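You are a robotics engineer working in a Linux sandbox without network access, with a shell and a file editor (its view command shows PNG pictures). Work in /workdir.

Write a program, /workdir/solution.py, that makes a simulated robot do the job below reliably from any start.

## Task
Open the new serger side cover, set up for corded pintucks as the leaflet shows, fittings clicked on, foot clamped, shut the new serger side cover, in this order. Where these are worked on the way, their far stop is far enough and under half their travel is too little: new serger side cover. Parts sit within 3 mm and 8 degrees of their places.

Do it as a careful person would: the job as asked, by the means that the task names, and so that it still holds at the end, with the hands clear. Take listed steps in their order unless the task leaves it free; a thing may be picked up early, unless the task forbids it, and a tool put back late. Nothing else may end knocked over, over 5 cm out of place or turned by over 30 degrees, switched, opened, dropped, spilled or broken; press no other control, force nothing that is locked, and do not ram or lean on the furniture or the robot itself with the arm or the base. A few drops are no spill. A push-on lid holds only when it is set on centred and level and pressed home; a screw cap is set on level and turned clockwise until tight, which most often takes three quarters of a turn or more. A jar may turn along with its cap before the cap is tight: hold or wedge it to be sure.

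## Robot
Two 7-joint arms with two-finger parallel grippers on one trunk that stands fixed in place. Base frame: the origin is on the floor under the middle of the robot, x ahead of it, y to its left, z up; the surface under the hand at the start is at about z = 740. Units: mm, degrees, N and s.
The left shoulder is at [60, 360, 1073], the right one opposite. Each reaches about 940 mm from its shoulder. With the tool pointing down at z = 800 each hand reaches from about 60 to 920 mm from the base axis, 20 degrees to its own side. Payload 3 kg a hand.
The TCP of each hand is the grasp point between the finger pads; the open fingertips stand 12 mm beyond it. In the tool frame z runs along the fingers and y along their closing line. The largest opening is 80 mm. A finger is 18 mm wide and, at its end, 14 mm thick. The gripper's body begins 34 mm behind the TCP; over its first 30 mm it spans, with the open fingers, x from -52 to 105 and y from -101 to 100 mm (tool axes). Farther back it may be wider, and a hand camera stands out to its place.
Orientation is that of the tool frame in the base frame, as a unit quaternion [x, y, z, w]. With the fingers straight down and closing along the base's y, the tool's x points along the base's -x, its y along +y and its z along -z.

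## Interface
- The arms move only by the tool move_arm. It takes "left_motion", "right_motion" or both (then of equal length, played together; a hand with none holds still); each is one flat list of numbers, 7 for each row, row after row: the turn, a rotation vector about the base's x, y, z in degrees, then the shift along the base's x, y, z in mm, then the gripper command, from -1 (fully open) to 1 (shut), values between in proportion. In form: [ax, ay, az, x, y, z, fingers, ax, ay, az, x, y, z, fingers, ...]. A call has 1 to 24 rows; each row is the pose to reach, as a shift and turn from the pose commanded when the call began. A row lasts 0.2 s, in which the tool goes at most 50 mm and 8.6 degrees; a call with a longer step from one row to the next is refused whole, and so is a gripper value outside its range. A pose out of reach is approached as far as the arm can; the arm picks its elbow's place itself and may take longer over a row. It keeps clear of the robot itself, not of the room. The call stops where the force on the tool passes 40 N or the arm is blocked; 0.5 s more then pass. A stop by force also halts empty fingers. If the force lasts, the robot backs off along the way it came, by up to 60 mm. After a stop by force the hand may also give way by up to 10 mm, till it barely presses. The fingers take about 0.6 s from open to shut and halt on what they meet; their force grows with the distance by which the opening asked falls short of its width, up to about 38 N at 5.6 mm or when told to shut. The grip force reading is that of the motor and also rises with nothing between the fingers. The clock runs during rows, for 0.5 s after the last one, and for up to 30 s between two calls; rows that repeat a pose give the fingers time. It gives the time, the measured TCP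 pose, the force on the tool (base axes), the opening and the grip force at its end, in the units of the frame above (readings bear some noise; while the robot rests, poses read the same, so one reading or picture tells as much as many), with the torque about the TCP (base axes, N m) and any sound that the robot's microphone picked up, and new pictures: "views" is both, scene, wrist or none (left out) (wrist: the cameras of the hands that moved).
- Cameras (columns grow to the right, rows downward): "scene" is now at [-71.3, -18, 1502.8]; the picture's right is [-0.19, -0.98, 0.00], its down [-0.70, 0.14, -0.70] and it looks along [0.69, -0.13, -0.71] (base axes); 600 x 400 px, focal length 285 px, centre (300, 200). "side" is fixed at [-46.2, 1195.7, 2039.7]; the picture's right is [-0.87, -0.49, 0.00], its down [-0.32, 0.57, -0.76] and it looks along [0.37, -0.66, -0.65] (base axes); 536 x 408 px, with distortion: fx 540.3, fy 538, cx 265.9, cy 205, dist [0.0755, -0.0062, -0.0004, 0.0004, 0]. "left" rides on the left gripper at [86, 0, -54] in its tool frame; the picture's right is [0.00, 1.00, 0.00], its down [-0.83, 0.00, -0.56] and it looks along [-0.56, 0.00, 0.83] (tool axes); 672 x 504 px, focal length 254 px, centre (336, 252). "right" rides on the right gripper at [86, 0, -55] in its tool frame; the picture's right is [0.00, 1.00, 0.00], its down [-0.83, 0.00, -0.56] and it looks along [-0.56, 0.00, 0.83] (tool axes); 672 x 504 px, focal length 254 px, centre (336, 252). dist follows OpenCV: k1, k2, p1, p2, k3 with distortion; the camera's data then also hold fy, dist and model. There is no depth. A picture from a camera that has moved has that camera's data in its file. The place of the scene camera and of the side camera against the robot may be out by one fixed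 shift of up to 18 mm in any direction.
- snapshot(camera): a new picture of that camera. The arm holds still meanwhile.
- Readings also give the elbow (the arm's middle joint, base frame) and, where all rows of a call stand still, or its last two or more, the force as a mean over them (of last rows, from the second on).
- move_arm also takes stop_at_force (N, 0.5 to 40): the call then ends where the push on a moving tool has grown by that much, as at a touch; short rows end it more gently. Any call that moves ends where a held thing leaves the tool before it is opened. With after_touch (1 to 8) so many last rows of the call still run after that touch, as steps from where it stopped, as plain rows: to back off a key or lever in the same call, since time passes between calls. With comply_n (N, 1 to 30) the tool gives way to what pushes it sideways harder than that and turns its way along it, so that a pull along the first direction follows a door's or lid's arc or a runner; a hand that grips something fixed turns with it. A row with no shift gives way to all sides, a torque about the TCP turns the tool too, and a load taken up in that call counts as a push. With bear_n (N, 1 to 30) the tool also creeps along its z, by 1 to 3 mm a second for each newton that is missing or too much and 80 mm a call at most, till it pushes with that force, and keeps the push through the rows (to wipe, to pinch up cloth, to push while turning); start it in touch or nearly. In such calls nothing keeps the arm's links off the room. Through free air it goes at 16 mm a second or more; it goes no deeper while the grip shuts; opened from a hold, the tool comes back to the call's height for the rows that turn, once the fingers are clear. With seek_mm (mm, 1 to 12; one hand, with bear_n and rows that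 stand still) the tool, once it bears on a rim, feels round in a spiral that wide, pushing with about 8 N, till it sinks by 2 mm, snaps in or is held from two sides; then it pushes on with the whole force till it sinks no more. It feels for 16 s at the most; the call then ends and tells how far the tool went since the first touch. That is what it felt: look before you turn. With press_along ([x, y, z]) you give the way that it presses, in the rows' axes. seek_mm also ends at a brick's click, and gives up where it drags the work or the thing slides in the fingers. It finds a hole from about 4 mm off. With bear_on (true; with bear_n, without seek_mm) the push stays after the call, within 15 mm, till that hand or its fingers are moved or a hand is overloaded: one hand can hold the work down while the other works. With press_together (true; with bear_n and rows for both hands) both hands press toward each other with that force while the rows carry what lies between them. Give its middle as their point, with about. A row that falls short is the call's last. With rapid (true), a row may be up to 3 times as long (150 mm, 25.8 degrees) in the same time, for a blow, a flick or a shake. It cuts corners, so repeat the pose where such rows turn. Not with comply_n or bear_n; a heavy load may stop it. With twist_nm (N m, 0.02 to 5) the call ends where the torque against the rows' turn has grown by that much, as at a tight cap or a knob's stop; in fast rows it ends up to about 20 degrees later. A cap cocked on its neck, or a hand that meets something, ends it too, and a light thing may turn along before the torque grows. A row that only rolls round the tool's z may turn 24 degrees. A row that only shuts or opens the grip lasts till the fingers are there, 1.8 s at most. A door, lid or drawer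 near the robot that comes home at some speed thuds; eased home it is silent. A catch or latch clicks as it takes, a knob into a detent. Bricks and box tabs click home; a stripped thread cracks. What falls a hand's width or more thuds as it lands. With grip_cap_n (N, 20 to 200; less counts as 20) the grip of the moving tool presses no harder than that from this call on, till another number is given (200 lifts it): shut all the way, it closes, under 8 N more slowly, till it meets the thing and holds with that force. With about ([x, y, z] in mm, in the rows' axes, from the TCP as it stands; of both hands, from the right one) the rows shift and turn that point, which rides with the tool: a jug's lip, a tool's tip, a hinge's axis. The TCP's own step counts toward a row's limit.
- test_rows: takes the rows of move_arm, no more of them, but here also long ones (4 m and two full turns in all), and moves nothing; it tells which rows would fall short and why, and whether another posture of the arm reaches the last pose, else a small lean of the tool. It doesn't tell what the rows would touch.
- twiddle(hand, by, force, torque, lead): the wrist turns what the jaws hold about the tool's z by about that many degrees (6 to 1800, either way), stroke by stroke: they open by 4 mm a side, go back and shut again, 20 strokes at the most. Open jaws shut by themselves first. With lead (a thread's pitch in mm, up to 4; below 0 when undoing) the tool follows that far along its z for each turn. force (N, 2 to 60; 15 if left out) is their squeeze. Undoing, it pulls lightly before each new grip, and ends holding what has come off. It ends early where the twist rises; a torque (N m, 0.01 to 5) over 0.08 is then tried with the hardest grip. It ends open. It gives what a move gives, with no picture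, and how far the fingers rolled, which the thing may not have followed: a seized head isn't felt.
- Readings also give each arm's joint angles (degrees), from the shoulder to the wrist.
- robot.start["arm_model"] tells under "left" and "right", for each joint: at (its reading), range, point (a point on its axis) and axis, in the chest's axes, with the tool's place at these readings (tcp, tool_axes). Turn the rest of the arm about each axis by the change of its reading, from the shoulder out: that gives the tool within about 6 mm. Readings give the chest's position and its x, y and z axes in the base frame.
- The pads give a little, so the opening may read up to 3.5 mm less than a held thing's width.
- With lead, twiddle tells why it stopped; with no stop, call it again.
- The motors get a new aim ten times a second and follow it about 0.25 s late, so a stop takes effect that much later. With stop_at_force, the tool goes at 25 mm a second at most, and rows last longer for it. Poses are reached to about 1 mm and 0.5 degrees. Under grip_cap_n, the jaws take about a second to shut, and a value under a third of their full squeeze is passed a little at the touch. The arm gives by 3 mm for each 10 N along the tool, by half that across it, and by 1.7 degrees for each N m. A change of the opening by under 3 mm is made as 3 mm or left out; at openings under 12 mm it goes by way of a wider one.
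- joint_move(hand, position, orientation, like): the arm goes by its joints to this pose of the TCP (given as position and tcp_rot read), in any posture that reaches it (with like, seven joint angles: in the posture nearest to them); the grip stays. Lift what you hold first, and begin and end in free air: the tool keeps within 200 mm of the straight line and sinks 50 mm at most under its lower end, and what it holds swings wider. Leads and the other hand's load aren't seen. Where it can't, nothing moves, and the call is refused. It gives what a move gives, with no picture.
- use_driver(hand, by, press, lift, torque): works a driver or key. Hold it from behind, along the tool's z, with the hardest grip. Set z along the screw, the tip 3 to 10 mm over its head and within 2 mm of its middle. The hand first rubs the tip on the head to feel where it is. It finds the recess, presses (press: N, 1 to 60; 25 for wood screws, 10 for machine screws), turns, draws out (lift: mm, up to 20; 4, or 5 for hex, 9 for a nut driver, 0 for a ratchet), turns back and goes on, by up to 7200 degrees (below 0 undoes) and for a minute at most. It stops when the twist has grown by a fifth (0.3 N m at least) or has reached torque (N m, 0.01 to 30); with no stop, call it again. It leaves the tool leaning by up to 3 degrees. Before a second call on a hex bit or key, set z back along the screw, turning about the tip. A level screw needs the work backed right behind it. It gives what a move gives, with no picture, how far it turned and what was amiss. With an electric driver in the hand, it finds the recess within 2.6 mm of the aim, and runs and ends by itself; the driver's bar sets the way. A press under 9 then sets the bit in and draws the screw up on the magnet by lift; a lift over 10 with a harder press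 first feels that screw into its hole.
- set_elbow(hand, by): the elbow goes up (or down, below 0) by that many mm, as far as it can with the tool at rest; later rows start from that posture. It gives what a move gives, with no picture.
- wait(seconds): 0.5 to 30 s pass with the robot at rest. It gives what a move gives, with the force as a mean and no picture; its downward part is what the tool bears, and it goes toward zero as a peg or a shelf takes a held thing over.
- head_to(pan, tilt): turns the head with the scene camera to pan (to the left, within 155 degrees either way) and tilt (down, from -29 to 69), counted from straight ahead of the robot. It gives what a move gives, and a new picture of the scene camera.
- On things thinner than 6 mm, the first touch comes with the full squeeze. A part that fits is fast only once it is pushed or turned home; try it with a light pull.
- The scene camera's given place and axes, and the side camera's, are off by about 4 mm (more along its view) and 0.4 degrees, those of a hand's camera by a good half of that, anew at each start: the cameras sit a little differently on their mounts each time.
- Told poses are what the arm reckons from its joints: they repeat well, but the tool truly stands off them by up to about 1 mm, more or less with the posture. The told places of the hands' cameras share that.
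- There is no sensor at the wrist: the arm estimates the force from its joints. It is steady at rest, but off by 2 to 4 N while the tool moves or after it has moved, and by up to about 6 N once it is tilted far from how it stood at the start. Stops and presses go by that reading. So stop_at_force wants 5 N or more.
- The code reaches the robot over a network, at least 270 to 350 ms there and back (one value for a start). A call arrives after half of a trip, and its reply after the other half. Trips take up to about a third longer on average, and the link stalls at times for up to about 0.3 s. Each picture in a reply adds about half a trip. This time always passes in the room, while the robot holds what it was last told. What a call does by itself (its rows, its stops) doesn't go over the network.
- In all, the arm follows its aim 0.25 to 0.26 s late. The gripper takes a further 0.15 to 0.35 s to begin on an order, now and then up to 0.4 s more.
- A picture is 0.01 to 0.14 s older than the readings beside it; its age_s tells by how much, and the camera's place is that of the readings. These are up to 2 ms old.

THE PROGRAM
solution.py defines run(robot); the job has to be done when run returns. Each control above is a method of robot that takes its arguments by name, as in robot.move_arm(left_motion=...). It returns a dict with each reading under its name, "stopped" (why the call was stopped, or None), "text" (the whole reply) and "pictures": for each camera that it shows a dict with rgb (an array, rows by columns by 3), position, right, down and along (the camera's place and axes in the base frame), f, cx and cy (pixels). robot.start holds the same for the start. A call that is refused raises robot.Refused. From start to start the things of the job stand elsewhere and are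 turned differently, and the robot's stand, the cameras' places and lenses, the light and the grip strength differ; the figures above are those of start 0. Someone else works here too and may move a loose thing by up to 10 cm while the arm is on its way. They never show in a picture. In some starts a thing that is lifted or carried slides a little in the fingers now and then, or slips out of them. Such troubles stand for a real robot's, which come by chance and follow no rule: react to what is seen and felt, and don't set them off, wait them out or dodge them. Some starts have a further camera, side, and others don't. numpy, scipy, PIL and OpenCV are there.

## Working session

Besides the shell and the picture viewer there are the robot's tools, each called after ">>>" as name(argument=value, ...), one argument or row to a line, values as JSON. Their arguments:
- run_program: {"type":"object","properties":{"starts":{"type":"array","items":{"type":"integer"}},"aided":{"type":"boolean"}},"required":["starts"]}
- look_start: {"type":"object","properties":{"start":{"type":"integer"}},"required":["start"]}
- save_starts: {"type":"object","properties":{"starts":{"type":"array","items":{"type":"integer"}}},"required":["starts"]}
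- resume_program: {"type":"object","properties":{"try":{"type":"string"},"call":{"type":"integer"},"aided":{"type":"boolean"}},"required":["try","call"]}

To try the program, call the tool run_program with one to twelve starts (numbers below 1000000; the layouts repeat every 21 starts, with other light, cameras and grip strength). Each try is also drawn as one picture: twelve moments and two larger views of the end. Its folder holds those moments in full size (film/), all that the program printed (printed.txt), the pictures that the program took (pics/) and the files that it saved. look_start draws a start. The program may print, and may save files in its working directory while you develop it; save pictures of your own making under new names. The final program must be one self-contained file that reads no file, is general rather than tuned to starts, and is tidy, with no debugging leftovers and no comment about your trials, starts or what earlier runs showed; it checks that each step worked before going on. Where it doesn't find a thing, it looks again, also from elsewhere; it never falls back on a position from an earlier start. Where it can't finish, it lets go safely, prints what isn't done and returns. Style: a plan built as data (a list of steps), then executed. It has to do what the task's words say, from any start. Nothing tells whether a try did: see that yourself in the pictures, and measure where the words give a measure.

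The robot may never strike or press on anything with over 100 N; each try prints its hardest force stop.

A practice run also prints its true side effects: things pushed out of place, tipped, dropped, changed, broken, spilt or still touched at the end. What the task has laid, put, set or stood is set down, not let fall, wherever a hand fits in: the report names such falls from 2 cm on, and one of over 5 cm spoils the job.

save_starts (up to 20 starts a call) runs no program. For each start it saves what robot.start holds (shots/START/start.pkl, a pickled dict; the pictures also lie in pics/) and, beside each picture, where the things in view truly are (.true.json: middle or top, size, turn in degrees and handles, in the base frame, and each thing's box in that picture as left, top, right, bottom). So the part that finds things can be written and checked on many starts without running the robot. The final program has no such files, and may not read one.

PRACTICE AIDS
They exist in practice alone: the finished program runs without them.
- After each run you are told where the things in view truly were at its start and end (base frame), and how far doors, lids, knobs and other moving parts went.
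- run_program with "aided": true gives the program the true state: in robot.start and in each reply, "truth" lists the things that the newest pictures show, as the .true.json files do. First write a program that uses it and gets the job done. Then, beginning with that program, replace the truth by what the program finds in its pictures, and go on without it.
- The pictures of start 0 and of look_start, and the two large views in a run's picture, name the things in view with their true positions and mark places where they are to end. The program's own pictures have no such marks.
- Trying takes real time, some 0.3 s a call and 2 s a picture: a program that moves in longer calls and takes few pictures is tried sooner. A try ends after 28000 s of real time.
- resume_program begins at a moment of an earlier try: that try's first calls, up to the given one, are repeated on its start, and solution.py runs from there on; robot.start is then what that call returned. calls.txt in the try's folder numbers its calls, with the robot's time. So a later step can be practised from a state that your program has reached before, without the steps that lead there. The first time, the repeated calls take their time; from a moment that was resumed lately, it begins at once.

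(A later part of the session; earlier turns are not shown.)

```bash
cd /workdir; cat src/c_scene.py src/g_parts.py
```

```text
# ---------------------------------------------------------------- things in the way

def joined(a, b):
    """The signed distance to a corner, from the signed distances to its two faces."""
    return np.hypot(np.maximum(a, 0), np.maximum(b, 0)) + np.minimum(np.maximum(a, b), 0)


class Solid:
    """Something that fills part of the box of the given half sizes round its frame's origin."""

    def __init__(self, frame, half):
        self.frame, self.half = frame, vec(*half)
        reach = np.abs(frame.R) @ self.half
        self.low, self.high = frame.p - reach, frame.p + reach

    def moved(self, pose):
        other = copy.copy(self)
        Solid.__init__(other, pose @ self.frame, self.half)
        return other

    def corners(self):
        return self.frame.at(corners(-self.half, self.half))


class Block(Solid):
    """A box between two corners, its edges along y rounded."""

    def __init__(self, low, high, rounding=0.0):
        super().__init__(Pose((vec(*low) + high) / 2), (vec(*high) - low) / 2)
        self.rounding = rounding

    def distance(self, points):
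        d = np.abs(self.frame.local(points)) - self.half
        return joined(joined(d[..., 0] + self.rounding, d[..., 2] + self.rounding) - self.rounding, d[..., 1])

    def balls(self):
        return carried(ball_box(-self.half, self.half, min(*self.half, 4), 10), self.frame)


class Post(Solid):
    """A cylinder or cone on its foot."""

    def __init__(self, foot, height, radius, top_radius=None):
        self.radii = radius, top_radius or radius
        super().__init__(Pose(vec(*foot) + height / 2 * Z), (max(self.radii), max(self.radii), height / 2))

    def radius(self, z):
        return np.interp(z, (-self.half[2], self.half[2]), self.radii)

    def distance(self, points):
        x, y, z = np.moveaxis(self.frame.local(points), -1, 0)
        return joined(np.hypot(x, y) - self.radius(z), np.abs(z) - self.half[2])

    def balls(self):
        size = min(*self.half, 3)
        heights = np.linspace(size - self.half[2], self.half[2] - size, math.ceil((self.half[2] - size) / 6) + 1)
        points = rings(*[(self.radius(z) - size, z) for z in heights], count=1 if self.half[0] <= size else 14)
        return np.c_[self.frame.at(points), np.full(len(points), size)]


class Relief:
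    """Things of no known shape, given as heights over a grid on the table."""

    def __init__(self, cells, heights):
        self.spacing = cells[1, 0, 0] - cells[0, 0, 0]
        self.low, self.high = cells[0, 0] + TABLE * Z, cells[-1, -1] + max(heights.max(), TABLE) * Z
        levels = np.arange(TABLE, self.high[2] + 80, self.spacing)
        self.field = ndimage.distance_transform_edt(levels > heights[..., None], self.spacing) - self.spacing / 2

    def distance(self, points):
        return ndimage.map_coordinates(self.field, (points - self.low).T / self.spacing, order=1, mode="nearest")


class Balls:
    """A body made of balls."""

    def __init__(self, balls):
        self.balls = balls
        self.low, self.high = (balls[:, :3] - balls[:, 3:]).min(0), (balls[:, :3] + balls[:, 3:]).max(0)

    def distance(self, points):
        return (np.linalg.norm(points[:, None] - self.balls[:, :3], axis=-1) - self.balls[:, 3]).min(1)


def clearance(solids, balls, enough=40.0):
    """The least distance from balls (one set, or a stack of sets) to the solids."""
    balls = np.asarray(balls)
    flat = balls.reshape(-1, 4)
    least = np.full(len(flat), enough)
    low, high = flat[:, :3] - flat[:, 3:] - enough, flat[:, :3] + flat[:, 3:] + enough
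    lowest, highest = low.min(0, initial=np.inf), high.max(0, initial=-np.inf)
    for solid in solids:
        if (solid.low < highest).all() and (solid.high > lowest).all():
            near = np.flatnonzero(((low < solid.high) & (high > solid.low)).all(1))
            least[near] = np.minimum(least[near], solid.distance(flat[near, :3]) - flat[near, 3])
    return least.reshape(balls.shape[:-1]).min(-1)


def distances(solids, points, enough=40.0):
    """The distance from each of the points to the solids."""
    return clearance(solids, np.insert(points, 3, 0, axis=-1)[..., None, :], enough)


# ---------------------------------------------------------------- the serger and its parts

BED, DECK, PIN_TOP, MAST_TOP = 855.0, 949.0, 1010.0, 1144.0
PINS = [(153.0, -186.7), (153.0, -258.8), (147.7, -335.0), (54.7, -339.8)]
MAST, BAR_DEPTH = (98.0, -278.8), 35.0
HINGE, COVER_TRAVEL = vec(0, 0, 758), 55.0
LEVER_PIVOT = vec(0.3, 36, 912)
SERGER_BODY = {
    "bed": Block((-130, -184, TABLE), (126, -58, BED)),
    "pillar": Block((-38, -308, TABLE), (173, -183, DECK)),
    "door handle": Block((-46, -300, 866), (-36, -284, 902)),
    "head": Block((-34, -308, 920), (75, 31, 1016), 38),
    "thread guides": Block((70, -308, 940), (83, -120, 998)),
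    "face": Block((-34, -58, 903), (74, 31, 975), 6),
    "take-up": Block((-42, -56, 908), (-30, -24, 1005), 3),
    "needle housing": Block((-39, -80, 922), (-15, -59, 950)),
    "needle": Block((-38, -80, 880), (25, -60, 925)),
    "slider": Block((-42, -126, 950), (-30, -102, 968)),
    "selector": Block((-44, -262, 955), (-30, -240, 975)),
    "dial": Block((-30, -329, 940), (14, -305, 984), 21),
    "feed lever": Block((-33, -331, 802), (1, -305, 815)),
    "handwheel": Block((50, -332, 786), (118, -305, 854), 33),
    "deck": Block((21, -364, 893), (191, -149, DECK)),
    "lever": Block((-30, 28, 886), (8, 44, 921)),
    "mast": Post((*MAST, DECK), MAST_TOP - DECK, 6.5),
    **{f"pin {k}": Post((*pin, DECK), PIN_TOP - DECK, 6.5, 3) for k, pin in enumerate(PINS)}}
COVER_BODY = {
    "cover wall": Block((-125, -8, -6), (126, 2, 96)),
    "cover top": Block((-129, -58, 88), (126, 2, 96)),
    "cover front": Block((-122, -58, 0), (-80, 0, 96)),
    "cover back": Block((116, -58, 0), (126, 0, 96)),
    "cover handle": Block((-51, 0, 79), (-9, 9, 87))}
BED_EDGES = [[(*a, BED), (*b, BED)] for a, b in [
    ((-129.9, -62), (-129.9, -170)), ((-115, -183.8), (-40, -183.8)), ((-35.1, -92), (-35.1, -178)),
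    ((-80, -87), (-40, -87)), ((-82.7, -60), (-82.7, -85))]]
COVER_EDGES = [[(-129.9, -15, 97), (-129.9, -52, 97)], [(-115, 1.3, 97), (-45, 1.3, 97)]]
DECK_EDGES = [[(*a, DECK), (*b, DECK)] for a, b in [
    ((190.8, -165), (190.8, -345)), ((40, -364.3), (175, -364.3)), ((100, -148.7), (175, -148.7))]]
LABEL = ("red", corners((-31.2, -92, 948.5), (-31.2, -61, 972)))
MAST_SHAPE = Shape([("any", rings((5, DECK), (5, 1108))), ("any", rings((6.5, 1108), (6.5, MAST_TOP)))])
MOUTH = Shape([("any", rings((6.5, 0))), ("black", rings((3.5, -2)))])
UPRIGHTS = [("any", rings((6.3, DECK), (3, PIN_TOP)) + (*pin, 0)) for pin in PINS] + [
    (colour, points + (*MAST, 0)) for colour, points in MAST_SHAPE.pieces]
PLATE = Shape([("black", corners((-52, -84.1, BED), (-29, -81, BED)))], [[(*a, BED), (*b, BED)] for a, b in [
    ((-82.5, -60), (-82.5, -80)), ((-80, -87.1), (-38, -87.1)), ((-34.5, -92), (-34.5, -130)),
    ((-0.9, -90), (-0.9, -104)), ((-130, -62), (-130, -130))]])
SERGER = Shape([LABEL, *UPRIGHTS], BED_EDGES + DECK_EDGES + list(np.add(COVER_EDGES, HINGE)))


class Grasp(Pose):
    """The tool's pose in a part's frame, with the middle of its pads at a point; the fingers close to a gap.

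    With slack, they may close by that much further, as they turn the part.
    """

    def __init__(self, R, point, gap, cost=0.0, slack=0.0):
        super().__init__(placed(R, vec(*point), PAD_MIDDLE).p, R)
        self.gap, self.cost, self.slack, self.opening = gap, cost, slack, max(gap + 12, 26)

    def dip(self, pose, floor):
        """How far the open fingers reach under a floor, with the part at a pose."""
        reach = self.opening / 2 + 14
        return max(0.0, floor - (pose @ self).at(corners((-9, -reach, -6), (9, reach, 12)))[:, 2].min())

    def altered(self, shift, cost):
        return Grasp(self.R, self.at(PAD_MIDDLE) + shift, self.gap, self.cost + cost, self.slack)


def grasps_round(point, closing, gap, cost=0.0):
    """Grasps from all sides round a closing line."""
    across = {"x": turn(Z, 90), "y": np.eye(3), "z": turn(X, 90)}[closing]
    return [Grasp(across @ turn(Y, pitch) @ turn(Z, roll), point, gap, cost)
            for pitch in range(0, 360, 10) for roll in (0, 180)]


def grasps_across(*sections):
    """Grasps on a round part that lies, at (height, width) pairs; also with the hand leaning to either side."""
    return [Grasp(turn(Z, lean) @ grasp.R, (0, 0, height), gap, k + abs(lean) / 20)
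            for k, (height, gap) in enumerate(sections) for lean in (0, -22, 22, -44, 44)
            for grasp in grasps_round((0, 0, height), "y", gap)]


def grasps_from_above(gap, *lows, at=(0, 0), azimuths=(0,), usual=0, step=10):
    """Grasps whose pads reach down to one of the heights; the first height and the usual tilt cost least."""
    return [Grasp(pointing(azimuth, tilt), (*at, low + 9 * np.abs(turn(Y, tilt)[2]).sum()), gap,
                  0.04 * abs(tilt - usual) + 3 * k)
            for k, low in enumerate(lows) for azimuth in azimuths for tilt in range(60, -61, -step)]


def bar_grasps():
    """Grasps on the faces of the crossbar, from where the camera has the stem's tip in view, or nearly."""
    for grasp in (grasp for x in (-62, 62, 115) for grasp in grasps_round((x, 0, 174.3), "z", 8)):
        distance = (grasp @ HAND_CAMERA).local(174.3 * Z)[2]
        grasp.cost = 0.0 if distance > 143 else 3.0
        if distance > 110:
            yield grasp


class Kind:
    """A sort of part: how it looks, the room that it takes, and how it is gripped when it stands and when it lies.

    Its origin is in the middle of its underside. `falls` are the turns in which it can come to lie;
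    let go at a lean of up to `steady` (one angle, or one about its x and one about its y), it rocks back.
    """

    def __init__(self, pieces, body, grasps=(), falls=(), fall_grasps=(), steady=0, is_round=True, heights=()):
        self.shape, self.body, self.grasps, self.fall_grasps = Shape(pieces), body, grasps, fall_grasps
        self.falls, self.steady, self.is_round, self.heights = falls, steady, is_round, (*heights, TABLE)
        self.balls = np.vstack([solid.balls() for solid in body])
        self.size = np.linalg.norm(np.ptp(self.shape.corners, axis=0))

    def lowest(self, pose):
        return (pose.at(self.balls[:, :3])[:, 2] - self.balls[:, 3]).min()

    def resting(self, R, point):
        """Its pose when it is turned so, with its middle over a point and its lowest spot level with it."""
        pose = Pose(-R @ self.shape.middle * (1, 1, 0), R)
        return pose.shifted(point - self.lowest(pose) * Z)

    def pinches(self, R):
        """Rough grasps from any side, when it is turned so: round its middle, or just short of that."""
        for azimuth, tilt, short in itertools.product(range(0, 360, 15), range(-70, 71, 10), (0, 6)):
            tool, ahead = R.T @ pointing(azimuth, tilt), np.sign(tilt) * turn(Z, azimuth)[:, 0] @ R
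            width = 2 * (np.abs((self.balls[:, :3] - self.shape.middle) @ tool[:, 1]) + self.balls[:, 3]).max()
            if width < 66:
                yield Grasp(tool, self.shape.middle - short * ahead, width, (short + width / 10) / 2, 0.6 * width)

    def any_yaw(self, R):
        """Whether it is the same at any yaw, when it is turned so."""
        return self.is_round and abs(R[2, 2]) > 0.98

    def attitudes(self, R, height):
        step = 360 if self.any_yaw(R) else 5 if self is BAR else 30
        return [self.resting(turn(Z, yaw) @ R, height * Z) for yaw in range(0, 360, step)]

    def leeway(self, pose):
        return (10, 10, 0, 0, 0, 0 if self.is_round else 15) if pose.upright else (10, 10, 0.2, 0.4, 0.4, 15)


def cone_kind(colour):
    return Kind([(colour, rings((27.7, 8), (18, 100), (16.5, 104))), (None, rings((12, 103), (12, 113))),
                 ("any", rings((5.8, 113.5)))],
                [Post((0, 0, 0), 103, 27.5, 17), Post((0, 0, 103), 9, 12)], grasps_from_above(39, 73, 82),
                [turn(Y, 96)], grasps_across((88, 39), (55, 46), (24, 52)), 8)


HOLDER = Kind([("grey", rings((24.7, 0), (24.7, 4))), ("grey", rings((16, 4), (12.7, 44))),
               ("black", rings((7.2, 44.4)))],
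              [Post((0, 0, 0), 4, 25), Post((0, 0, 4), 40, 16, 12.5)], grasps_from_above(27, 20, 30),
              [turn(Y, 107), turn(Y, 180)], grasps_across((30, 27), (2, 49)), 36)
REEL = Kind([("purple", rings((19, 3), (19, 33))), ("any", rings((21, 33), (21, 36))), ("black", rings((7, 36)))],
            [Post((0, 0, 0), 36, 21)], grasps_from_above(41, 20, 26),
            [turn(Y, 90)], grasps_across((28, 41), (8, 41)) + grasps_round((0, 0, 18), "z", 36, 2), 30)
CAP = Kind([("red", rings((17, 0), (17, 3))), ("red", rings((10, 3), (10, 12)))],
           [Post((0, 0, 0), 3, 17), Post((0, 0, 3), 9, 10)], grasps_from_above(19, 4.2),
           [turn(Y, 180)], grasps_round((0, 0, 1.5), "y", 33), 60)
FOOT = Kind([("any", np.vstack([corners((-9.3, -8, 0), (9.3, 16, 2.4)), corners((-9.3, -20.8, 5), (9.3, -20.8, 6.6))])),
             ("orange", corners((-8.5, 14.2, 4.9), (8.5, 20.1, 4.9)))],
            [Block((-9.3, -21, 0), (9.3, 21, 8))],
            grasps_from_above(18, -2, at=(0, -4.7), azimuths=(90, -90), usual=30, step=5),
            [turn(Y, 180), turn(Y, 90), turn(Y, -90)],
            grasps_round((0, 6, 2), "x", 18) + grasps_round((0, 0, 4), "y", 41), 55, False, (760.0,))
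GUIDE = Kind([("orange", np.vstack([corners((-5, -5.7, 2), (15, 5.7, 2)), corners((-1, -5.7, 5.4), (8.5, 5.7, 5.4))])),
              ("orange", corners((-15, -6, 0), (15, 6, 2))),
              ("orange", rings((4.9, -4.3), (4.9, 4.3))[:, (0, 2, 1)] + (4, 0, 10.3))],
             [Block((-15, -6, 0), (15, 6, 3)), Block((-1, -5, 3), (9, 5, 15))],
             grasps_from_above(9, 2.8, at=(3.5, 0), azimuths=(0, 180), usual=30),
             [turn(Y, -143), turn(Y, 122), turn(X, 96.5), turn(X, -96.5)],
             grasps_round((3.5, 0, 6), "y", 9.5) + grasps_round((0, 0, 1), "x", 29), (0, 40), False, (756.0,))
BAR = Kind([("any", corners((-88, -7, 170.5), (170, 7, 178))), ("any", rings((3, 0), (3, 170.5)))],
           [Post((0, 0, 0), 169, 3), Block((-89, -7, 170), (171, 21, 178))], list(bar_grasps()),
           [turn(X, 88.7), turn(X, -84)], list(bar_grasps()), is_round=False)
STEM = Shape([("any", rings((3, 0), (3, 90)))])
BAR_IN_STAND = Shape([*BAR.shape.pieces, (None, rings((12, -10), (12, 55)))])
STAND = Kind([("wood", corners((-50, -40, 10), (50, 40, 10))), ("any", rings((12, 10), (12, 65)))],
             [Block((-50, -40, 0), (50, 40, 10)), Post((0, 0, 10), 55, 12)], is_round=False)


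class Part:
    """A part, where it was last seen, and whether it is still to be fitted."""

    def __init__(self, name, kind):
        self.name, self.kind, self.pose, self.seen, self.loose = name, kind, None, None, True

    def unplace(self):
        self.seen, self.pose = self.middle(), None

    def located(self):
        if self.pose is None:
            raise Trouble(f"the {self.name} isn't to be seen")
        return self

    def middle(self):
        return self.pose.at(self.kind.shape.middle) if self.pose else self.seen

    def is_at(self, pose, tolerance):
        return self.located().pose.upright and np.linalg.norm(self.pose.p - pose.p) < tolerance

    def solids(self):
        return [solid.moved(self.pose) for solid in self.kind.body]
```

```bash
cd /workdir; cat src/j_work.py
```

```text
# ---------------------------------------------------------------- the moves that the steps are made of

OUTLOOKS = {
    "left": [(430, 330, 1220, -10, 8), (380, 90, 1200, 15, 22), (620, 230, 1220, 20, -20), (620, 440, 1200, -60, 10),
             (680, 300, 1200, -105, -8)],
    "right": [(430, -450, 1220, 5, 8), (380, -190, 1200, -5, 22), (660, -380, 1220, -30, -20),
              (560, -750, 1200, -20, 10), (620, -620, 1200, 60, 10), (700, -500, 1200, 105, -8)]}
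AIMS = [(35, 0, 55), (35, 0, 110), (-50, 0, 140)]
NOOKS = [(-90, -250, TABLE), (-165, -100, TABLE), (0, -350, TABLE), (110, -385, TABLE), (225, -270, TABLE),
         (170, -110, TABLE), (20, -130, BED), (-70, -70, BED), (120, -230, DECK), (0, 110, TABLE)]


def way_in(stance):
    """Where a loaded hand begins to take a stance, and the poses from there on."""
    first, *rest = (stance.pose.shifted(by) for by in reversed(stance.loaded))
    return first, [*rest, stance.pose]


class Hold:
    """A part in a hand, how it lies in the tool's frame, and the stances in which it could be put back."""

    def __init__(self, hand, part, meant, *back):
        """The pads have centred the part, even if the tool is not quite where it was meant to be."""
        self.hand, self.part, self.gap, self.back = hand, part, hand.gap, back
        self.settle((hand.pose.inverse() @ part.pose).shifted(-hand.pose.local(meant.p)[1] * Y))
        part.unplace()

    def settle(self, pose):
        self.pose, self.hand.load = pose, carried(self.part.kind.balls, pose)

    def is_lost(self):
        return self.hand.load is NO_LOAD or self.hand.gap < min(self.gap / 2, 7)

    def grasp(self):
        tool = self.pose.inverse()
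        return Grasp(tool.R, tool.at(PAD_MIDDLE), self.gap)

    def tool_for(self, leave):
        """The tool's pose that brings the part where a stance lets it go, as it lies in the fingers now."""
        return leave.pose @ leave.grasp.inverse() @ self.pose.inverse()

    def check(self):
        """Looks at the part in the fingers, and follows up any slide; they hide too much of the smallest parts."""
        if self.is_lost():
            raise Trouble(f"the {self.part.name} has slipped out of the fingers")
        if self.part.kind in (FOOT, GUIDE):
            return
        view, tool, shape = self.hand.look(), self.hand.pose, self.part.kind.shape
        still, _ = best_fit([view], shape, [tool @ self.pose], (0.4, 0.4, 0.4, 0.2, 0.2, 0.2), reaches=(3, 2))
        starts = [tool @ Pose((0, 0, 0), turn(Y, lean)) @ self.pose for lean in (0, -6, 6)]
        slides = [*np.outer((0, -4, -8, -16, -30), Z), *np.outer((4, 8, 13, 19, 30), tool.R[:, 2])]
        score, pose = best_fit([view], shape, [start.shifted(by) for start in starts for by in slides],
                               (2, 0.5, 2, 0.5, 3, 0.5), axes=tool.R, reaches=(6, 4, 2, 2))
        if score > max(still + 0.2, SURE):
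            self.settle(tool.inverse() @ pose)
        if self.part.kind is BAR and (tool @ self.pose).upright:
            self.sight_tip(view)

    def sight_tip(self, view):
        """The stem's sides tell in which direction its tip lies from the camera, and its blunt end how far away."""
        pose = self.hand.pose @ self.pose
        sight = unit((pose.p - view.pose.p) * (1, 1, 0))
        starts = [pose.shifted(by * np.cross(sight, Z)) for by in (0, -2, 2, -4, 4)]
        score, pose = best_fit([view], STEM, starts, (1, 1, 0, 0, 0, 0), reaches=(3, 2, 1.5))
        end = end_of_rod(view, pose.at(45 * Z), pose.p)
        if end is not None and abs(farther := (view.at_height(end, pose.p[2] + 2) - pose.p) @ sight + 3) < 15:
            pose = pose.shifted(farther * sight)
        if score > SURE:
            self.settle(self.hand.pose.inverse() @ pose)


class Worker:
    """Both hands at the bench."""

    def __init__(self, robot):
        self.rig, self.bench, self.hold, self.first_views, self.whim = Rig(robot), Bench(), None, [], 0.0
        self.left, self.right, self.parts = self.rig.left, self.rig.right, self.bench.parts

    def other(self, hand):
        return self.right if hand is self.left else self.left

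    def obstacles(self, hand, *without):
        return self.bench.solids(*without) + [self.other(hand).bulk()]

    def chooser(self):
        return Chooser(self.bench, (self.right, self.left), self.whim)

    def handiest(self, ways):
        """Of some ways by name: the hand whose arm takes one most easily, and the name of that way."""
        def ease(hand, name):
            return max((merit for merit, *_ in hand.postures_for(self.obstacles(hand), ways[name])), default=-np.inf)
        return max(itertools.product((self.left, self.right), ways), key=lambda pair: ease(*pair))

    def try_travel(self, hand, goal, then=()):
        """Parks the other hand, and goes to a pose from which those after it can be reached. False if it can't."""
        if goal is not hand.home:
            self.park(self.other(hand))
        solids = self.obstacles(hand)
        route = hand.plan(solids, goal, then)
        if route:
            hand.take_route(solids, route)
        return route is not None

    def park(self, hand):
        if np.linalg.norm(hand.pose.p - hand.home.p) > 10 and not self.try_travel(hand, hand.home):
            raise Trouble(f"the {hand.side} hand finds no way back")

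    def travel(self, hand, goal, then=()):
        if not self.try_travel(hand, goal, then):
            raise Trouble(f"the {hand.side} hand finds no way")

    def open_to(self, hand, opening):
        """Sets the opening of the empty hand; at its home, if there is no room for that where it is."""
        if opening > hand.gap and clearance(self.obstacles(hand), carried(hand_balls(opening), hand.pose)) < 3:
            self.park(hand)
        if opening != hand.opening:
            hand.grip(opening)

    def look_round(self, shift=0 * Z):
        """Views of the table from above."""
        views = []
        for hand in (self.left, self.right):
            self.open_to(hand, OPEN)
            for *place, azimuth, tilt in OUTLOOKS[hand.side]:
                if self.try_travel(hand, Pose(place, pointing(azimuth, tilt)).shifted(shift)):
                    views.append(hand.look())
        return views

    def look_at(self, point, size, count):
        """Close views of something at a point, from directions well apart."""
        views, machine = [], self.bench.named(*SERGER_BODY, *COVER_BODY)
        for hand in sorted((self.left, self.right), key=lambda hand: np.linalg.norm(hand.home.p - point)):
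            for aim, tilt, roll in itertools.product(AIMS, (0, 30, -30, -60), (-45, 0, 45, -90, 90, -135, 135)):
                pose = placed(pointing(hand.middle + roll * hand.chain.handed, tilt), point, aim + size / 2 * Z)
                eye = pose.at(HAND_CAMERA.p)
                wanted = len(views) < count and all(unit(eye - point) @ unit(view.pose.p - point) < 0.85
                                                    for view in views)
                if wanted and hand.chain.spare(pose) > 0 and unhidden(eye, point + 10 * Z, machine):
                    self.open_to(hand, OPEN)
                    if self.try_travel(hand, pose):
                        views.append(hand.look())
        return views

    def spot(self, part, point, count=2):
        """Finds a part from close by, round a point. False if it isn't there."""
        views = self.look_at(point, part.kind.size, count)
        if not (part.pose and part.pose.upright and self.bench.measure(part, views, least=0.8) or
                self.bench.find(part, views, around(point, 130, 3), True)):
            part.pose = None
        return part.pose is not None

    def inspect(self, part):
        part.seen = part.middle()
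        self.spot(part, part.seen)
        part.located()

    def follow_up(self, hand, part, pose):
        """Measures a part where it should be now: from where the hand is, or else from other sides."""
        part.pose = pose
        if not self.bench.measure(part, [hand.look()]):
            self.inspect(part)

    def review(self, view):
        moved = self.bench.review(view)
        if moved:
            raise Trouble(f"no longer in its place: {', '.join(moved)}")
        return view

    def approach(self, part, take, onward):
        """Brings the empty hand before a part, measuring it anew on the way. Returns the pose to grip it in.

        The arm takes a posture in which it can go on through the onward poses.
        """
        hand, entry, views = take.hand, take.pose.shifted(take.empty), []
        part.pose = take.place
        self.open_to(hand, take.grasp.opening)
        if any(self.try_travel(hand, entry.shifted(far), [entry, take.pose])
               for far in (take.empty + 40 * Z, 90 * Z, 1.5 * take.empty)):
            views.append(self.review(hand.look()))
        self.travel(hand, entry, [take.pose, *onward])
        views.append(self.review(hand.look()))
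        if not self.bench.measure(part, views[-1:]) or not self.bench.measure(part, views, (3, 2, 2)):
            self.inspect(part)
            raise Trouble(f"the {part.name} wasn't seen as expected")
        change = take.place.inverse() @ part.pose
        if max(np.linalg.norm(change.p), np.linalg.norm(rotation_vector(change.R))) > 6:
            raise Trouble(f"the {part.name} has moved")
        pose = part.pose @ take.grasp
        hand.go_exactly(pose.shifted(take.empty), step=10)
        return pose

    @contextlib.contextmanager
    def reaching_in(self, hand, *way_out):
        """However the work inside ends, the hand opens as before and comes out, unless it has taken a part.

        The way out is made of poses, or of shifts from where the hand then is.
        """
        opening = hand.opening
        try:
            yield
        finally:
            if self.hold is None:
                hand.grip(opening)
                hand.go(*(leg if isinstance(leg, Pose) else hand.aim.shifted(leg)
                          for leg in way_out or [hand.aim.backed(45)]), step=10)

    def close_on(self, hand, what, gap, slack=0.0):
        hand.grip(0)
        if not 0.9 * gap - 2 - slack < hand.gap < 1.1 * gap + 2:
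            raise Trouble(f"the fingers have missed the {what}")

    def let_go(self, opening, *way_out):
        hand, part = self.hold.hand, self.hold.part
        part.pose, hand.load, self.hold = hand.pose @ self.hold.pose, NO_LOAD, None
        hand.grip(opening)
        hand.must_go(*way_out, step=10)

    def set_down(self, goal, height=20.0, slack=3.0):
        """Lowers the held part from over its place till it stands. Returns how high it has come to rest."""
        hand = self.hold.hand
        hand.go_exactly(goal.shifted(height * Z), step=10)
        hand.touch(goal.shifted(-slack * Z), 4 if height > 20 else 2)
        return hand.pose.p[2] - goal.p[2]

    def feel_in(self, goal, height):
        """Feels round for the hole that the held part has missed, and lowers it to the goal."""
        hand = self.hold.hand
        hand.play([hand.aim] * 2, bear_n=10, seek_mm=5, press_along=[0, 0, -1])
        hand.aim = hand.pose
        goal = Pose((*hand.pose.p[:2], goal.p[2]), goal.R)
        if hand.pose.p[2] - goal.p[2] < height - 1.5:
            hand.touch(goal.shifted(-3 * Z))
        return hand.pose.p[2] - goal.p[2]

    def pick(self, part, take):
        hand, pose = take.hand, self.approach(part, take, [take.pose.shifted(by) for by in take.loaded])
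        with self.reaching_in(hand, hand.aim):
            if hand.touch(pose, 6, 12) > 3:
                raise Trouble(f"something is in the way to the {part.name}")
            self.close_on(hand, part.name, take.grasp.gap, take.grasp.slack)
            self.hold = Hold(hand, part, pose, take)
        hand.must_go(*[hand.aim.shifted(by) for by in take.loaded], step=12)

    def press_on(self, hand, top):
        """Presses down with the tips of the shut fingers, from just over a pose. True if something has snapped home."""
        hand.go_exactly(top.shifted(5 * Z), step=5)
        with self.reaching_in(hand, top.shifted(25 * Z)):
            hand.touch(top.shifted(-5 * Z), 1, 5)
            return hand.press()

    def onto_flat(self, leave):
        goal = self.hold.tool_for(leave)
        for by in leave.loaded[:0:-1]:
            leave.hand.must_go(goal.shifted(by), goal.shifted(leave.loaded[0]), step=12)
        self.set_down(goal, min(leave.spot.rise - 3, 15), 4)

    def onto_pin(self, leave):
        goal, rise, slack = self.hold.tool_for(leave), leave.spot.rise, 3 * (leave.spot.offset is ORIGIN)
        height = self.set_down(goal, min(rise - 4, leave.hand.pose.p[2] - goal.p[2]), slack)
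        if height > 6 and self.feel_in(goal, height) > 6:
            leave.hand.go(goal.shifted(rise * Z), step=10)
            raise Trouble(f"the {self.hold.part.name} doesn't go down on its pin")

    def into_mast(self, leave):
        """Aims by the mast's mouth, with the camera that has sighted the stem's tip; then tries round that spot."""
        hand, rise = leave.hand, leave.spot.rise
        hand.go_exactly(self.hold.tool_for(leave).shifted((rise - 12) * Z), step=10)
        view, mouth = hand.look(), Pose(leave.place.at(BAR_DEPTH * Z))
        starts = [mouth.shifted(by) for by in (0 * Z, *rings((2.5, 0), count=5))]
        score, seen = best_fit([view], MOUTH, starts, (2, 2, 0, 0, 0, 0), reaches=(3, 2, 1.5))
        aim = level(*(seen.p - mouth.p) * (score > SURE), heading(mouth.p - view.pose.p))
        for offset in aim.at([0 * Z, *rings((3, 0), count=6), *rings((5.5, 0), count=10)]):
            goal = self.hold.tool_for(leave).shifted(offset)
            if -4 < self.set_down(goal, rise - 12, 7) < 8:
                return
            hand.must_go(goal.shifted(rise * Z), step=10)
            self.hold.check()
        raise Trouble("the thread bar doesn't go into the mast")

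    def put(self, leave, snaps=False):
        """Brings the held part to a spot, lets it go there, and measures where it has come to rest."""
        hand, part, ground = leave.hand, self.hold.part, leave.spot.ground[0]
        self.travel(hand, *way_in(leave))
        self.hold.check()
        (self.into_mast if ground == "mast" else self.onto_pin if ground.startswith("pin") else self.onto_flat)(leave)
        snapped = not snaps or hand.press()
        self.let_go(leave.grasp.opening, hand.pose.shifted(leave.empty))
        self.follow_up(hand, part, leave.place)
        if not snapped:
            raise Trouble(f"the {part.name} hasn't snapped on")

    def bring(self, parts, targets, snaps=False):
        """Brings one of the parts to one of the targets, in as many carries as it takes. Returns that part."""
        for _ in range(8):
            there = [part for part in parts if not snaps and part.is_at(targets[0].poses[0], 4)]
            if there:
                return there[0]
            _, part, take, leave = self.chooser().next_leg(parts, targets)
            self.pick(part, take)
            self.put(leave, snaps and leave.spot in targets)
            if leave.spot in targets:
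                if not part.is_at(leave.place, 4 if leave.spot.ground[0] != "bed" else 12):
                    raise Trouble(f"the {part.name} doesn't stand where it was put")
                return part
        raise Trouble(f"the {parts[0].name} doesn't get to its place")

    def seek(self, part, views):
        """Looks closely wherever the views suggest that a lost part is, and then where they can't see."""
        for pose in self.bench.candidates(part, views, around(part.seen, 500, 5), True)[:4]:
            self.bench.note(part, pose)
            if self.spot(part, part.middle()):
                return
        nooks = self.bench.serger.at(NOOKS)
        below = vec(*part.seen[:2], min(part.seen[2], self.bench.floor_at(part.seen) + 10))
        for point in [below, *sorted(nooks, key=lambda nook: np.linalg.norm((nook - part.seen)[:2]))]:
            if self.spot(part, point, 1) and self.spot(part, part.middle()):
                return

    def search(self):
        """Looks the table over again, for what is lost and for whatever that has hit."""
        views = self.look_round()
        for view in views:
            view.compare(min(self.first_views, key=lambda first: np.linalg.norm(first.pose.p - view.pose.p)))
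        for part in self.parts.values():
            large = part.kind not in (FOOT, GUIDE, STAND)
            if part.loose and part.pose and large and not self.bench.measure(part, views):
                part.unplace()
        for part in sorted(self.parts.values(), key=lambda part: -part.kind.size):
            if part.pose is None and part.kind is not STAND:
                self.seek(part, views)

    def free_hands(self):
        """Puts down what is held, at the first free place that there is a way to, or else where it was taken from."""
        hold = self.hold
        if hold and hold.is_lost():
            hold.part.seen = hold.hand.pose.at(hold.pose.at(hold.part.kind.shape.middle))
            hold.hand.load, self.hold = NO_LOAD, None
        elif hold:
            stances = itertools.chain(self.chooser().ways_down(hold.hand, hold.part, hold.grasp()), hold.back)
            leave = next((leave for leave in stances if self.try_travel(hold.hand, *way_in(leave))), None)
            if leave is None:
                raise Trouble(f"there is no place to put the {hold.part.name} down")
            self.put(leave)

    def recover(self):
        """After a trouble: frees the hands, and finds again what has been lost sight of."""
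        self.free_hands()
        if self.first_views and any(part.pose is None for part in self.parts.values()):
            self.search()
```

```bash
cd /workdir; cat src/k_job.py
```

```text
# ---------------------------------------------------------------- the steps

FOOT_READY, FOOT_SEAT = level(-64, -70.4, BED, -90), level(-29.6, -70.4, BED, -90)
GUIDE_READY, GUIDE_SEAT = level(-116, -118, BED, -42), level(-74.4, -66.6, 849, -90)
TOE_GRASP = tipped(vec(0, -16, 1.3), 90, 48)


def by_the_tube(guide, tilt, height):
    return guide @ tipped(vec(4, -1, height), 90, tilt)


class Job(Worker):
    """Each step raises Trouble unless it has seen, felt or heard that it worked, and may then be begun anew."""

    def survey(self):
        self.stand_clear()
        views = self.look_round(self.whim * CHANCE.uniform((-20, -20, -10), (20, 20, 0)))
        found = calibrate((self.left, self.right), views)
        self.bench.find_all(views)
        self.bench.map_clutter(views, found)
        self.first_views, foot, guide = views, self.parts["foot"], self.parts["guide"]
        unseen = [part for part in self.parts.values() if part.pose is None and part.kind is not STAND]
        for part in unseen:
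            part.seen = guide.located().middle() if part is foot else self.bench.serger.at((0, -200, TABLE))
            if not (part is foot and self.spot(foot, foot.seen)):
                self.seek(part, views)
        if unseen:
            self.bench.map_clutter(views, found)

    def see_at_plate(self, hand, part):
        """Measures the foot or the guide against the needle plate. Returns its pose on the serger."""
        self.open_to(hand, OPEN)
        self.travel(hand, self.bench.serger @ Pose((-115, -70, 925), pointing(0, 0)))
        view = hand.look()
        self.bench.find_plate(view)
        u, v, z = self.bench.plate.local(part.pose.p)
        starts = [Pose(self.bench.plate.at((u + by, v, BED if z > BED - 2.5 else z)), part.pose.R)
                  for by in (0, -3, 3, -7)]
        score, pose = best_fit([view], part.kind.shape, starts, (3, 3, 0, 0, 0, 4), reaches=(6, 4, 2, 1.5))
        if score < 0.55:
            self.inspect(part)
            raise Trouble(f"the {part.name} isn't where it was put")
        part.pose = pose
        return self.bench.plate.inverse() @ pose

    def lay(self, name, place):
        """Lays the foot or the guide ready on the bed, unless it lies there about as it should."""
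        part, place = self.parts[name], self.bench.serger @ place
        if part.pose is None or not part.is_at(place, 40):
            self.inspect(part)
        if not part.is_at(place, 12) or abs(wrapped(part.pose.yaw - place.yaw)) > 15:
            self.bring([part], [Spot([place], ("bed", "cover top"), 12)])

    def cover_grasp(self, angle):
        handle = self.bench.cover_frame(angle).at((-29.5, 5.5, 83))
        return placed(pointing(self.bench.serger.yaw + 90, angle / 5 - 80), handle, (7, 0, 8))

    def swing_cover(self, angle):
        hand, start, heard = self.left, self.bench.cover, len(self.rig.sounds)
        arc = [self.cover_grasp(a) for a in np.linspace(start, angle + 3, int(abs(angle - start) / 2) + 2)]
        self.open_to(hand, 56)
        self.travel(hand, arc[0].backed(45), arc)
        with self.reaching_in(hand):
            hand.touch(arc[0], 5, 12)
            self.close_on(hand, "cover's handle", 40)
            hand.play(arc[1:] + arc[-1:])
            for beyond in range(1, -11, -2) if angle == 0 else ():
                if self.rig.heard(heard) or not hand.go(self.cover_grasp(beyond), step=1.5):
                    break
            self.bench.cover = float(min(np.arange(0, COVER_TRAVEL + 1),
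                                         key=lambda a: np.linalg.norm(self.cover_grasp(a).p - hand.pose.p)))
            if hand.gap < 30 or abs(self.bench.cover - angle) > 4 or angle == 0 and not self.rig.heard(heard):
                raise Trouble("the cover hasn't come along")
        self.bench.cover = angle

    @contextlib.contextmanager
    def by_the_toe(self, hand, pose):
        """Grips the foot's toe just over the plate, from the tool's pose for that. Gives the lift to slide it with."""
        back = self.bench.serger.R @ vec(-25, 0, 15)
        self.open_to(hand, 30)
        self.travel(hand, pose.shifted(back), [pose])
        hand.go_exactly(pose.shifted(4 * Z), step=8)
        hand.touch(pose.shifted(-4 * Z), 1)
        lift = (hand.pose.p[2] - pose.p[2] + 0.3) * Z
        with self.reaching_in(hand, back):
            hand.go_exactly(pose.shifted(lift))
            self.close_on(hand, "foot", 18)
            try:
                yield lift + 0.4 * Z
            finally:
                moved = hand.pose @ TOE_GRASP.inverse()
                self.parts["foot"].pose = level(*moved.p[:2], BED, moved.yaw)

    def toe_hand(self):
        return self.handiest({"slide": [self.bench.serger @ place @ TOE_GRASP for place in (FOOT_READY, FOOT_SEAT)]})[0]

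    def slide_foot(self):
        hand, foot, serger = self.toe_hand(), self.parts["foot"], self.bench.serger
        if not foot.is_at(serger @ FOOT_SEAT, 25):
            self.lay("foot", FOOT_READY)
        self.see_at_plate(hand, foot)
        pose, goal = foot.pose @ TOE_GRASP, self.bench.plate @ FOOT_SEAT @ TOE_GRASP
        for _ in range(4):
            with self.by_the_toe(hand, pose) as lift:
                if (np.abs((goal.p - pose.p) @ serger.R[:, :2]) > (22, 3)).any():
                    hand.go_exactly(goal.shifted(lift - 20 * serger.R[:, 0]), step=2, stop_at_force=15)
                hand.go_exactly(goal.shifted(lift), step=1.5, stop_at_force=15)
            seen = self.see_at_plate(hand, foot)
            error = FOOT_SEAT.p - seen.p
            if (np.abs(error[:2]) < (0.8, 1.1)).all() and abs(seen.yaw - FOOT_SEAT.yaw) < 2.5:
                return
            pose, goal = goal, goal.shifted(serger.R @ (error * (1, 1, 0)))
        raise Trouble("the foot doesn't come to its place under the presser bar")

    def lever_push(self, angle, lift=0.0):
        u, _, z = Pose(LEVER_PIVOT, turn(Y, -angle)).at((-23, 0, 0))
        return self.bench.serger @ tipped(vec(u - 10, 37.2, z + 8 + lift), -90, -78)

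    def clamp_foot(self):
        hand, aside = self.left, 35 * self.bench.serger.R[:, 1]
        self.open_to(hand, 0)
        self.travel(hand, self.lever_push(0, 12).shifted(aside), [self.lever_push(0), self.lever_push(60)])
        hand.go_exactly(self.lever_push(0, 6), step=6, stop_at_force=9)
        heard = len(self.rig.sounds)
        with self.reaching_in(hand, self.lever_push(45, 6), self.lever_push(45, 8).shifted(aside)):
            hand.play([self.lever_push(angle) for angle in range(0, 41, 3)])
            for angle in range(45, 90, 6):
                clicked = self.rig.heard(heard)
                if not hand.go(self.lever_push(angle), step=1.3) or clicked:
                    break
        if not self.rig.heard(heard):
            raise Trouble("the lever hasn't clicked down")

    def try_foot(self):
        """Tries the foot with a light pull and push, which also draws its pin into the notch from just beside it."""
        hand, foot = self.toe_hand(), self.parts["foot"]
        error = FOOT_SEAT.p[0] - self.see_at_plate(hand, foot).p[0]
        onward = math.copysign(1, error) * self.bench.serger.R[:, 0]
        with self.by_the_toe(hand, foot.pose @ TOE_GRASP):
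            start, reached = hand.aim, []
            for by in (3, -2, 3):
                hand.go(start.shifted((abs(error) + by) * onward), step=1)
                reached.append(hand.pose.p @ onward)
            hand.go(start.shifted(abs(error) * onward), step=1)
        if np.ptp(reached) > 2.2 or (np.abs(self.see_at_plate(hand, foot).p - FOOT_SEAT.p)[:2] > (0.9, 1.8)).any():
            raise Trouble("the foot isn't held")
        foot.loose = False

    def drop_in_guide(self, hand, tilt):
        """Takes the guide by its tube, the only grip that has room at the pocket, and lowers it in."""
        guide, seat = self.parts["guide"], self.bench.plate @ GUIDE_SEAT
        pose = by_the_tube(guide.pose, tilt, 6)
        self.open_to(hand, 14)
        self.travel(hand, pose.shifted(25 * Z), [pose, by_the_tube(seat, tilt, 16), by_the_tube(seat, tilt, 6)])
        hand.go_exactly(pose.shifted(12 * Z), step=8)
        hand.must_go(pose.shifted(3 * Z), step=4)
        hand.touch(pose.shifted(-4 * Z), 0.7, 5)
        height = 6.6 + hand.pose.p[2] - pose.p[2]
        with self.reaching_in(hand, pose.shifted(25 * Z)):
            if abs(height - 6.4) > 2.5:
                raise Trouble("the fingers don't come down beside the guide's tube")
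            hand.go(by_the_tube(guide.pose, tilt, height))
            self.close_on(hand, "guide", 9.5)
            self.hold = Hold(hand, guide, pose)
        goal = by_the_tube(seat, tilt, height)
        hand.must_go(hand.aim.shifted(4 * Z), goal.shifted(10 * Z), step=9)
        for offset in ((0, 0), (-1.2, 0), (1.2, 0), (0, 1.2), (0, -1.2), (-2.4, 0), (2.4, 0)):
            if self.set_down(goal.shifted(seat.R @ vec(*offset[::-1], 0)), 7) < 3.5:
                break
        self.let_go(15, hand.pose.shifted(22 * Z))

    def seat_guide(self):
        guide, serger = self.parts["guide"], self.bench.serger
        hand, tilt = self.handiest({tilt: [by_the_tube(serger @ place, tilt, 10) for place in (GUIDE_READY, GUIDE_SEAT)]
                                    for tilt in (40, -53)})
        if not guide.is_at(serger @ GUIDE_SEAT, 8):
            self.lay("guide", GUIDE_READY)
        in_pocket = np.linalg.norm((self.see_at_plate(hand, guide).p - GUIDE_SEAT.p)[:2]) < 4
        if not in_pocket:
            self.drop_in_guide(hand, tilt)
        hand.grip(0)
        top = tipped(guide.pose.at((4, 0, 15.3)), serger.yaw, tilt)
        if in_pocket:
            self.travel(hand, top.shifted(20 * Z), [top])
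        if not self.press_on(hand, top):
            raise Trouble("the guide hasn't snapped in")
        guide.pose, guide.loose = self.bench.plate @ GUIDE_SEAT, False

    def mount(self, names, pin, height, snaps=False):
        """Puts one of the named parts on a pin. A holder may slide down the last bit, where no hand fits in."""
        parts, seat = [self.parts[name] for name in names if self.parts[name].loose], self.bench.seat(pin, height)
        self.bring(parts, [seat] + [seat.raised(8), seat.raised(17)] * (parts[0].kind is HOLDER), snaps).loose = False

    def in_mast(self, angle, rise, cost):
        return Spot([self.bench.serger @ level(*MAST, MAST_TOP - BAR_DEPTH, 90 + angle)], ("mast",), rise, cost)

    def raise_bar(self):
        self.bring([self.parts["bar"]],
                   [self.in_mast(angle, BAR_DEPTH + 20, 0.03 * abs(angle)) for angle in range(-180, 180, 20)])

    def bar_askew(self):
        return wrapped(self.parts["bar"].located().pose.yaw - self.bench.serger.yaw - 90)

    def turn_bar(self):
        bar = self.parts["bar"]
        self.raise_bar()
        for _ in range(6):
            self.inspect(bar)
            if abs(self.bar_askew()) < 3:
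                return
            masts = [self.in_mast(share * self.bar_askew(), 0, 6 * share) for share in (0, 0.3, 0.55, 0.75)]
            _, _, take, leave = self.chooser().next_leg([bar], masts)
            hand, angle = take.hand, wrapped(leave.place.yaw - bar.pose.yaw)
            arc = [spun(take.pose, part, bar.pose.p) for part in np.linspace(0, angle, int(abs(angle) / 4) + 2)]
            while len(arc) > 3 and hand.arm_room(self.bench.solids(), arc) < 0:
                del arc[-2:]
            pose = self.approach(bar, take, arc)
            arc = [pose @ take.pose.inverse() @ turned for turned in arc]
            with self.reaching_in(hand, take.empty):
                hand.touch(pose, 6, 12)
                self.close_on(hand, "thread bar", take.grasp.gap)
                hand.play(arc + arc[-1:])
                bar.pose = spun(bar.pose, heading(hand.pose.R[:, 2]) - heading(pose.R[:, 2]), bar.pose.p)
        raise Trouble("the thread bar doesn't come round")

    def click_bar(self):
        hand, bar = self.right, self.parts["bar"]
        if bar.loose:
            crown = bar.located().pose.at((0, 0, 177))
            tops = (tipped(crown, azimuth, tilt)
                    for tilt in (-50, -65, -35) for azimuth in self.bench.serger.yaw + vec(0, 20, 40, -20))
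            self.open_to(hand, 0)
            top = next((top for top in tops if self.try_travel(hand, top.shifted(25 * Z), [top])), None)
            if top is None or not self.press_on(hand, top):
                self.turn_bar()
                raise Trouble("the thread bar hasn't snapped in")
            bar.loose = False
        self.inspect(bar)
        if abs(self.bar_askew()) > 7:
            raise Trouble("the thread bar has snapped in askew")

    def stand_clear(self):
        for hand in (self.left, self.right):
            self.park(hand)


# ---------------------------------------------------------------- the plan

HOLDERS = ("holder 1", "holder 2", "holder 3")
PLAN = [
    ("look the table over", Job.survey),
    ("lay the foot ready on the needle plate", Job.lay, "foot", FOOT_READY),
    ("lay the guide ready on the bed", Job.lay, "guide", GUIDE_READY),
    ("open the side cover", Job.swing_cover, COVER_TRAVEL),
    ("slide the foot under the presser bar", Job.slide_foot),
    ("clamp the foot with the lever", Job.clamp_foot),
    ("try the foot with a light pull", Job.try_foot),
    ("click the guide into its pocket", Job.seat_guide),
    ("put a cone holder on the middle pin", Job.mount, HOLDERS, 1, DECK),
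    ("put a cone holder on the left pin", Job.mount, HOLDERS, 0, DECK),
    ("put a cone holder on the right pin", Job.mount, HOLDERS, 2, DECK),
    ("put the yellow cone on the middle pin", Job.mount, ["yellow cone"], 1, DECK + 4),
    ("put the orange cone on the left pin", Job.mount, ["orange cone"], 0, DECK + 4),
    ("put the blue cone on the right pin", Job.mount, ["blue cone"], 2, DECK + 4),
    ("put the cord reel on the front pin", Job.mount, ["reel"], 3, DECK),
    ("click the cap on over the reel", Job.mount, ["cap"], 3, DECK + 36, True),
    ("stand the thread bar in the mast", Job.raise_bar),
    ("turn the bar's long arm to the left", Job.turn_bar),
    ("click the bar home", Job.click_bar),
    ("shut the side cover", Job.swing_cover, 0.0),
    ("take the hands clear", Job.stand_clear)]
TRIES = 8


def carry_out(job, title, action, *arguments):
    """Does one step, beginning anew after each trouble. False if it can't be done."""
    for attempt in range(TRIES):
        try:
            job.whim = min(attempt, 3.0)
            if attempt:
                job.recover()
            action(job, *arguments)
            print(f"done: {title}")
            return True
        except Exception as trouble:
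            print(f"trouble: {title}: {trouble}")
    return False


def run(robot):
    job = Job(robot)
    for number, step in enumerate(PLAN):
        if not carry_out(job, *step):
            for action in (job.free_hands, job.stand_clear):
                    action()
            print("not done:", "; ".join(title for title, *_ in PLAN[number:]))
            return
```

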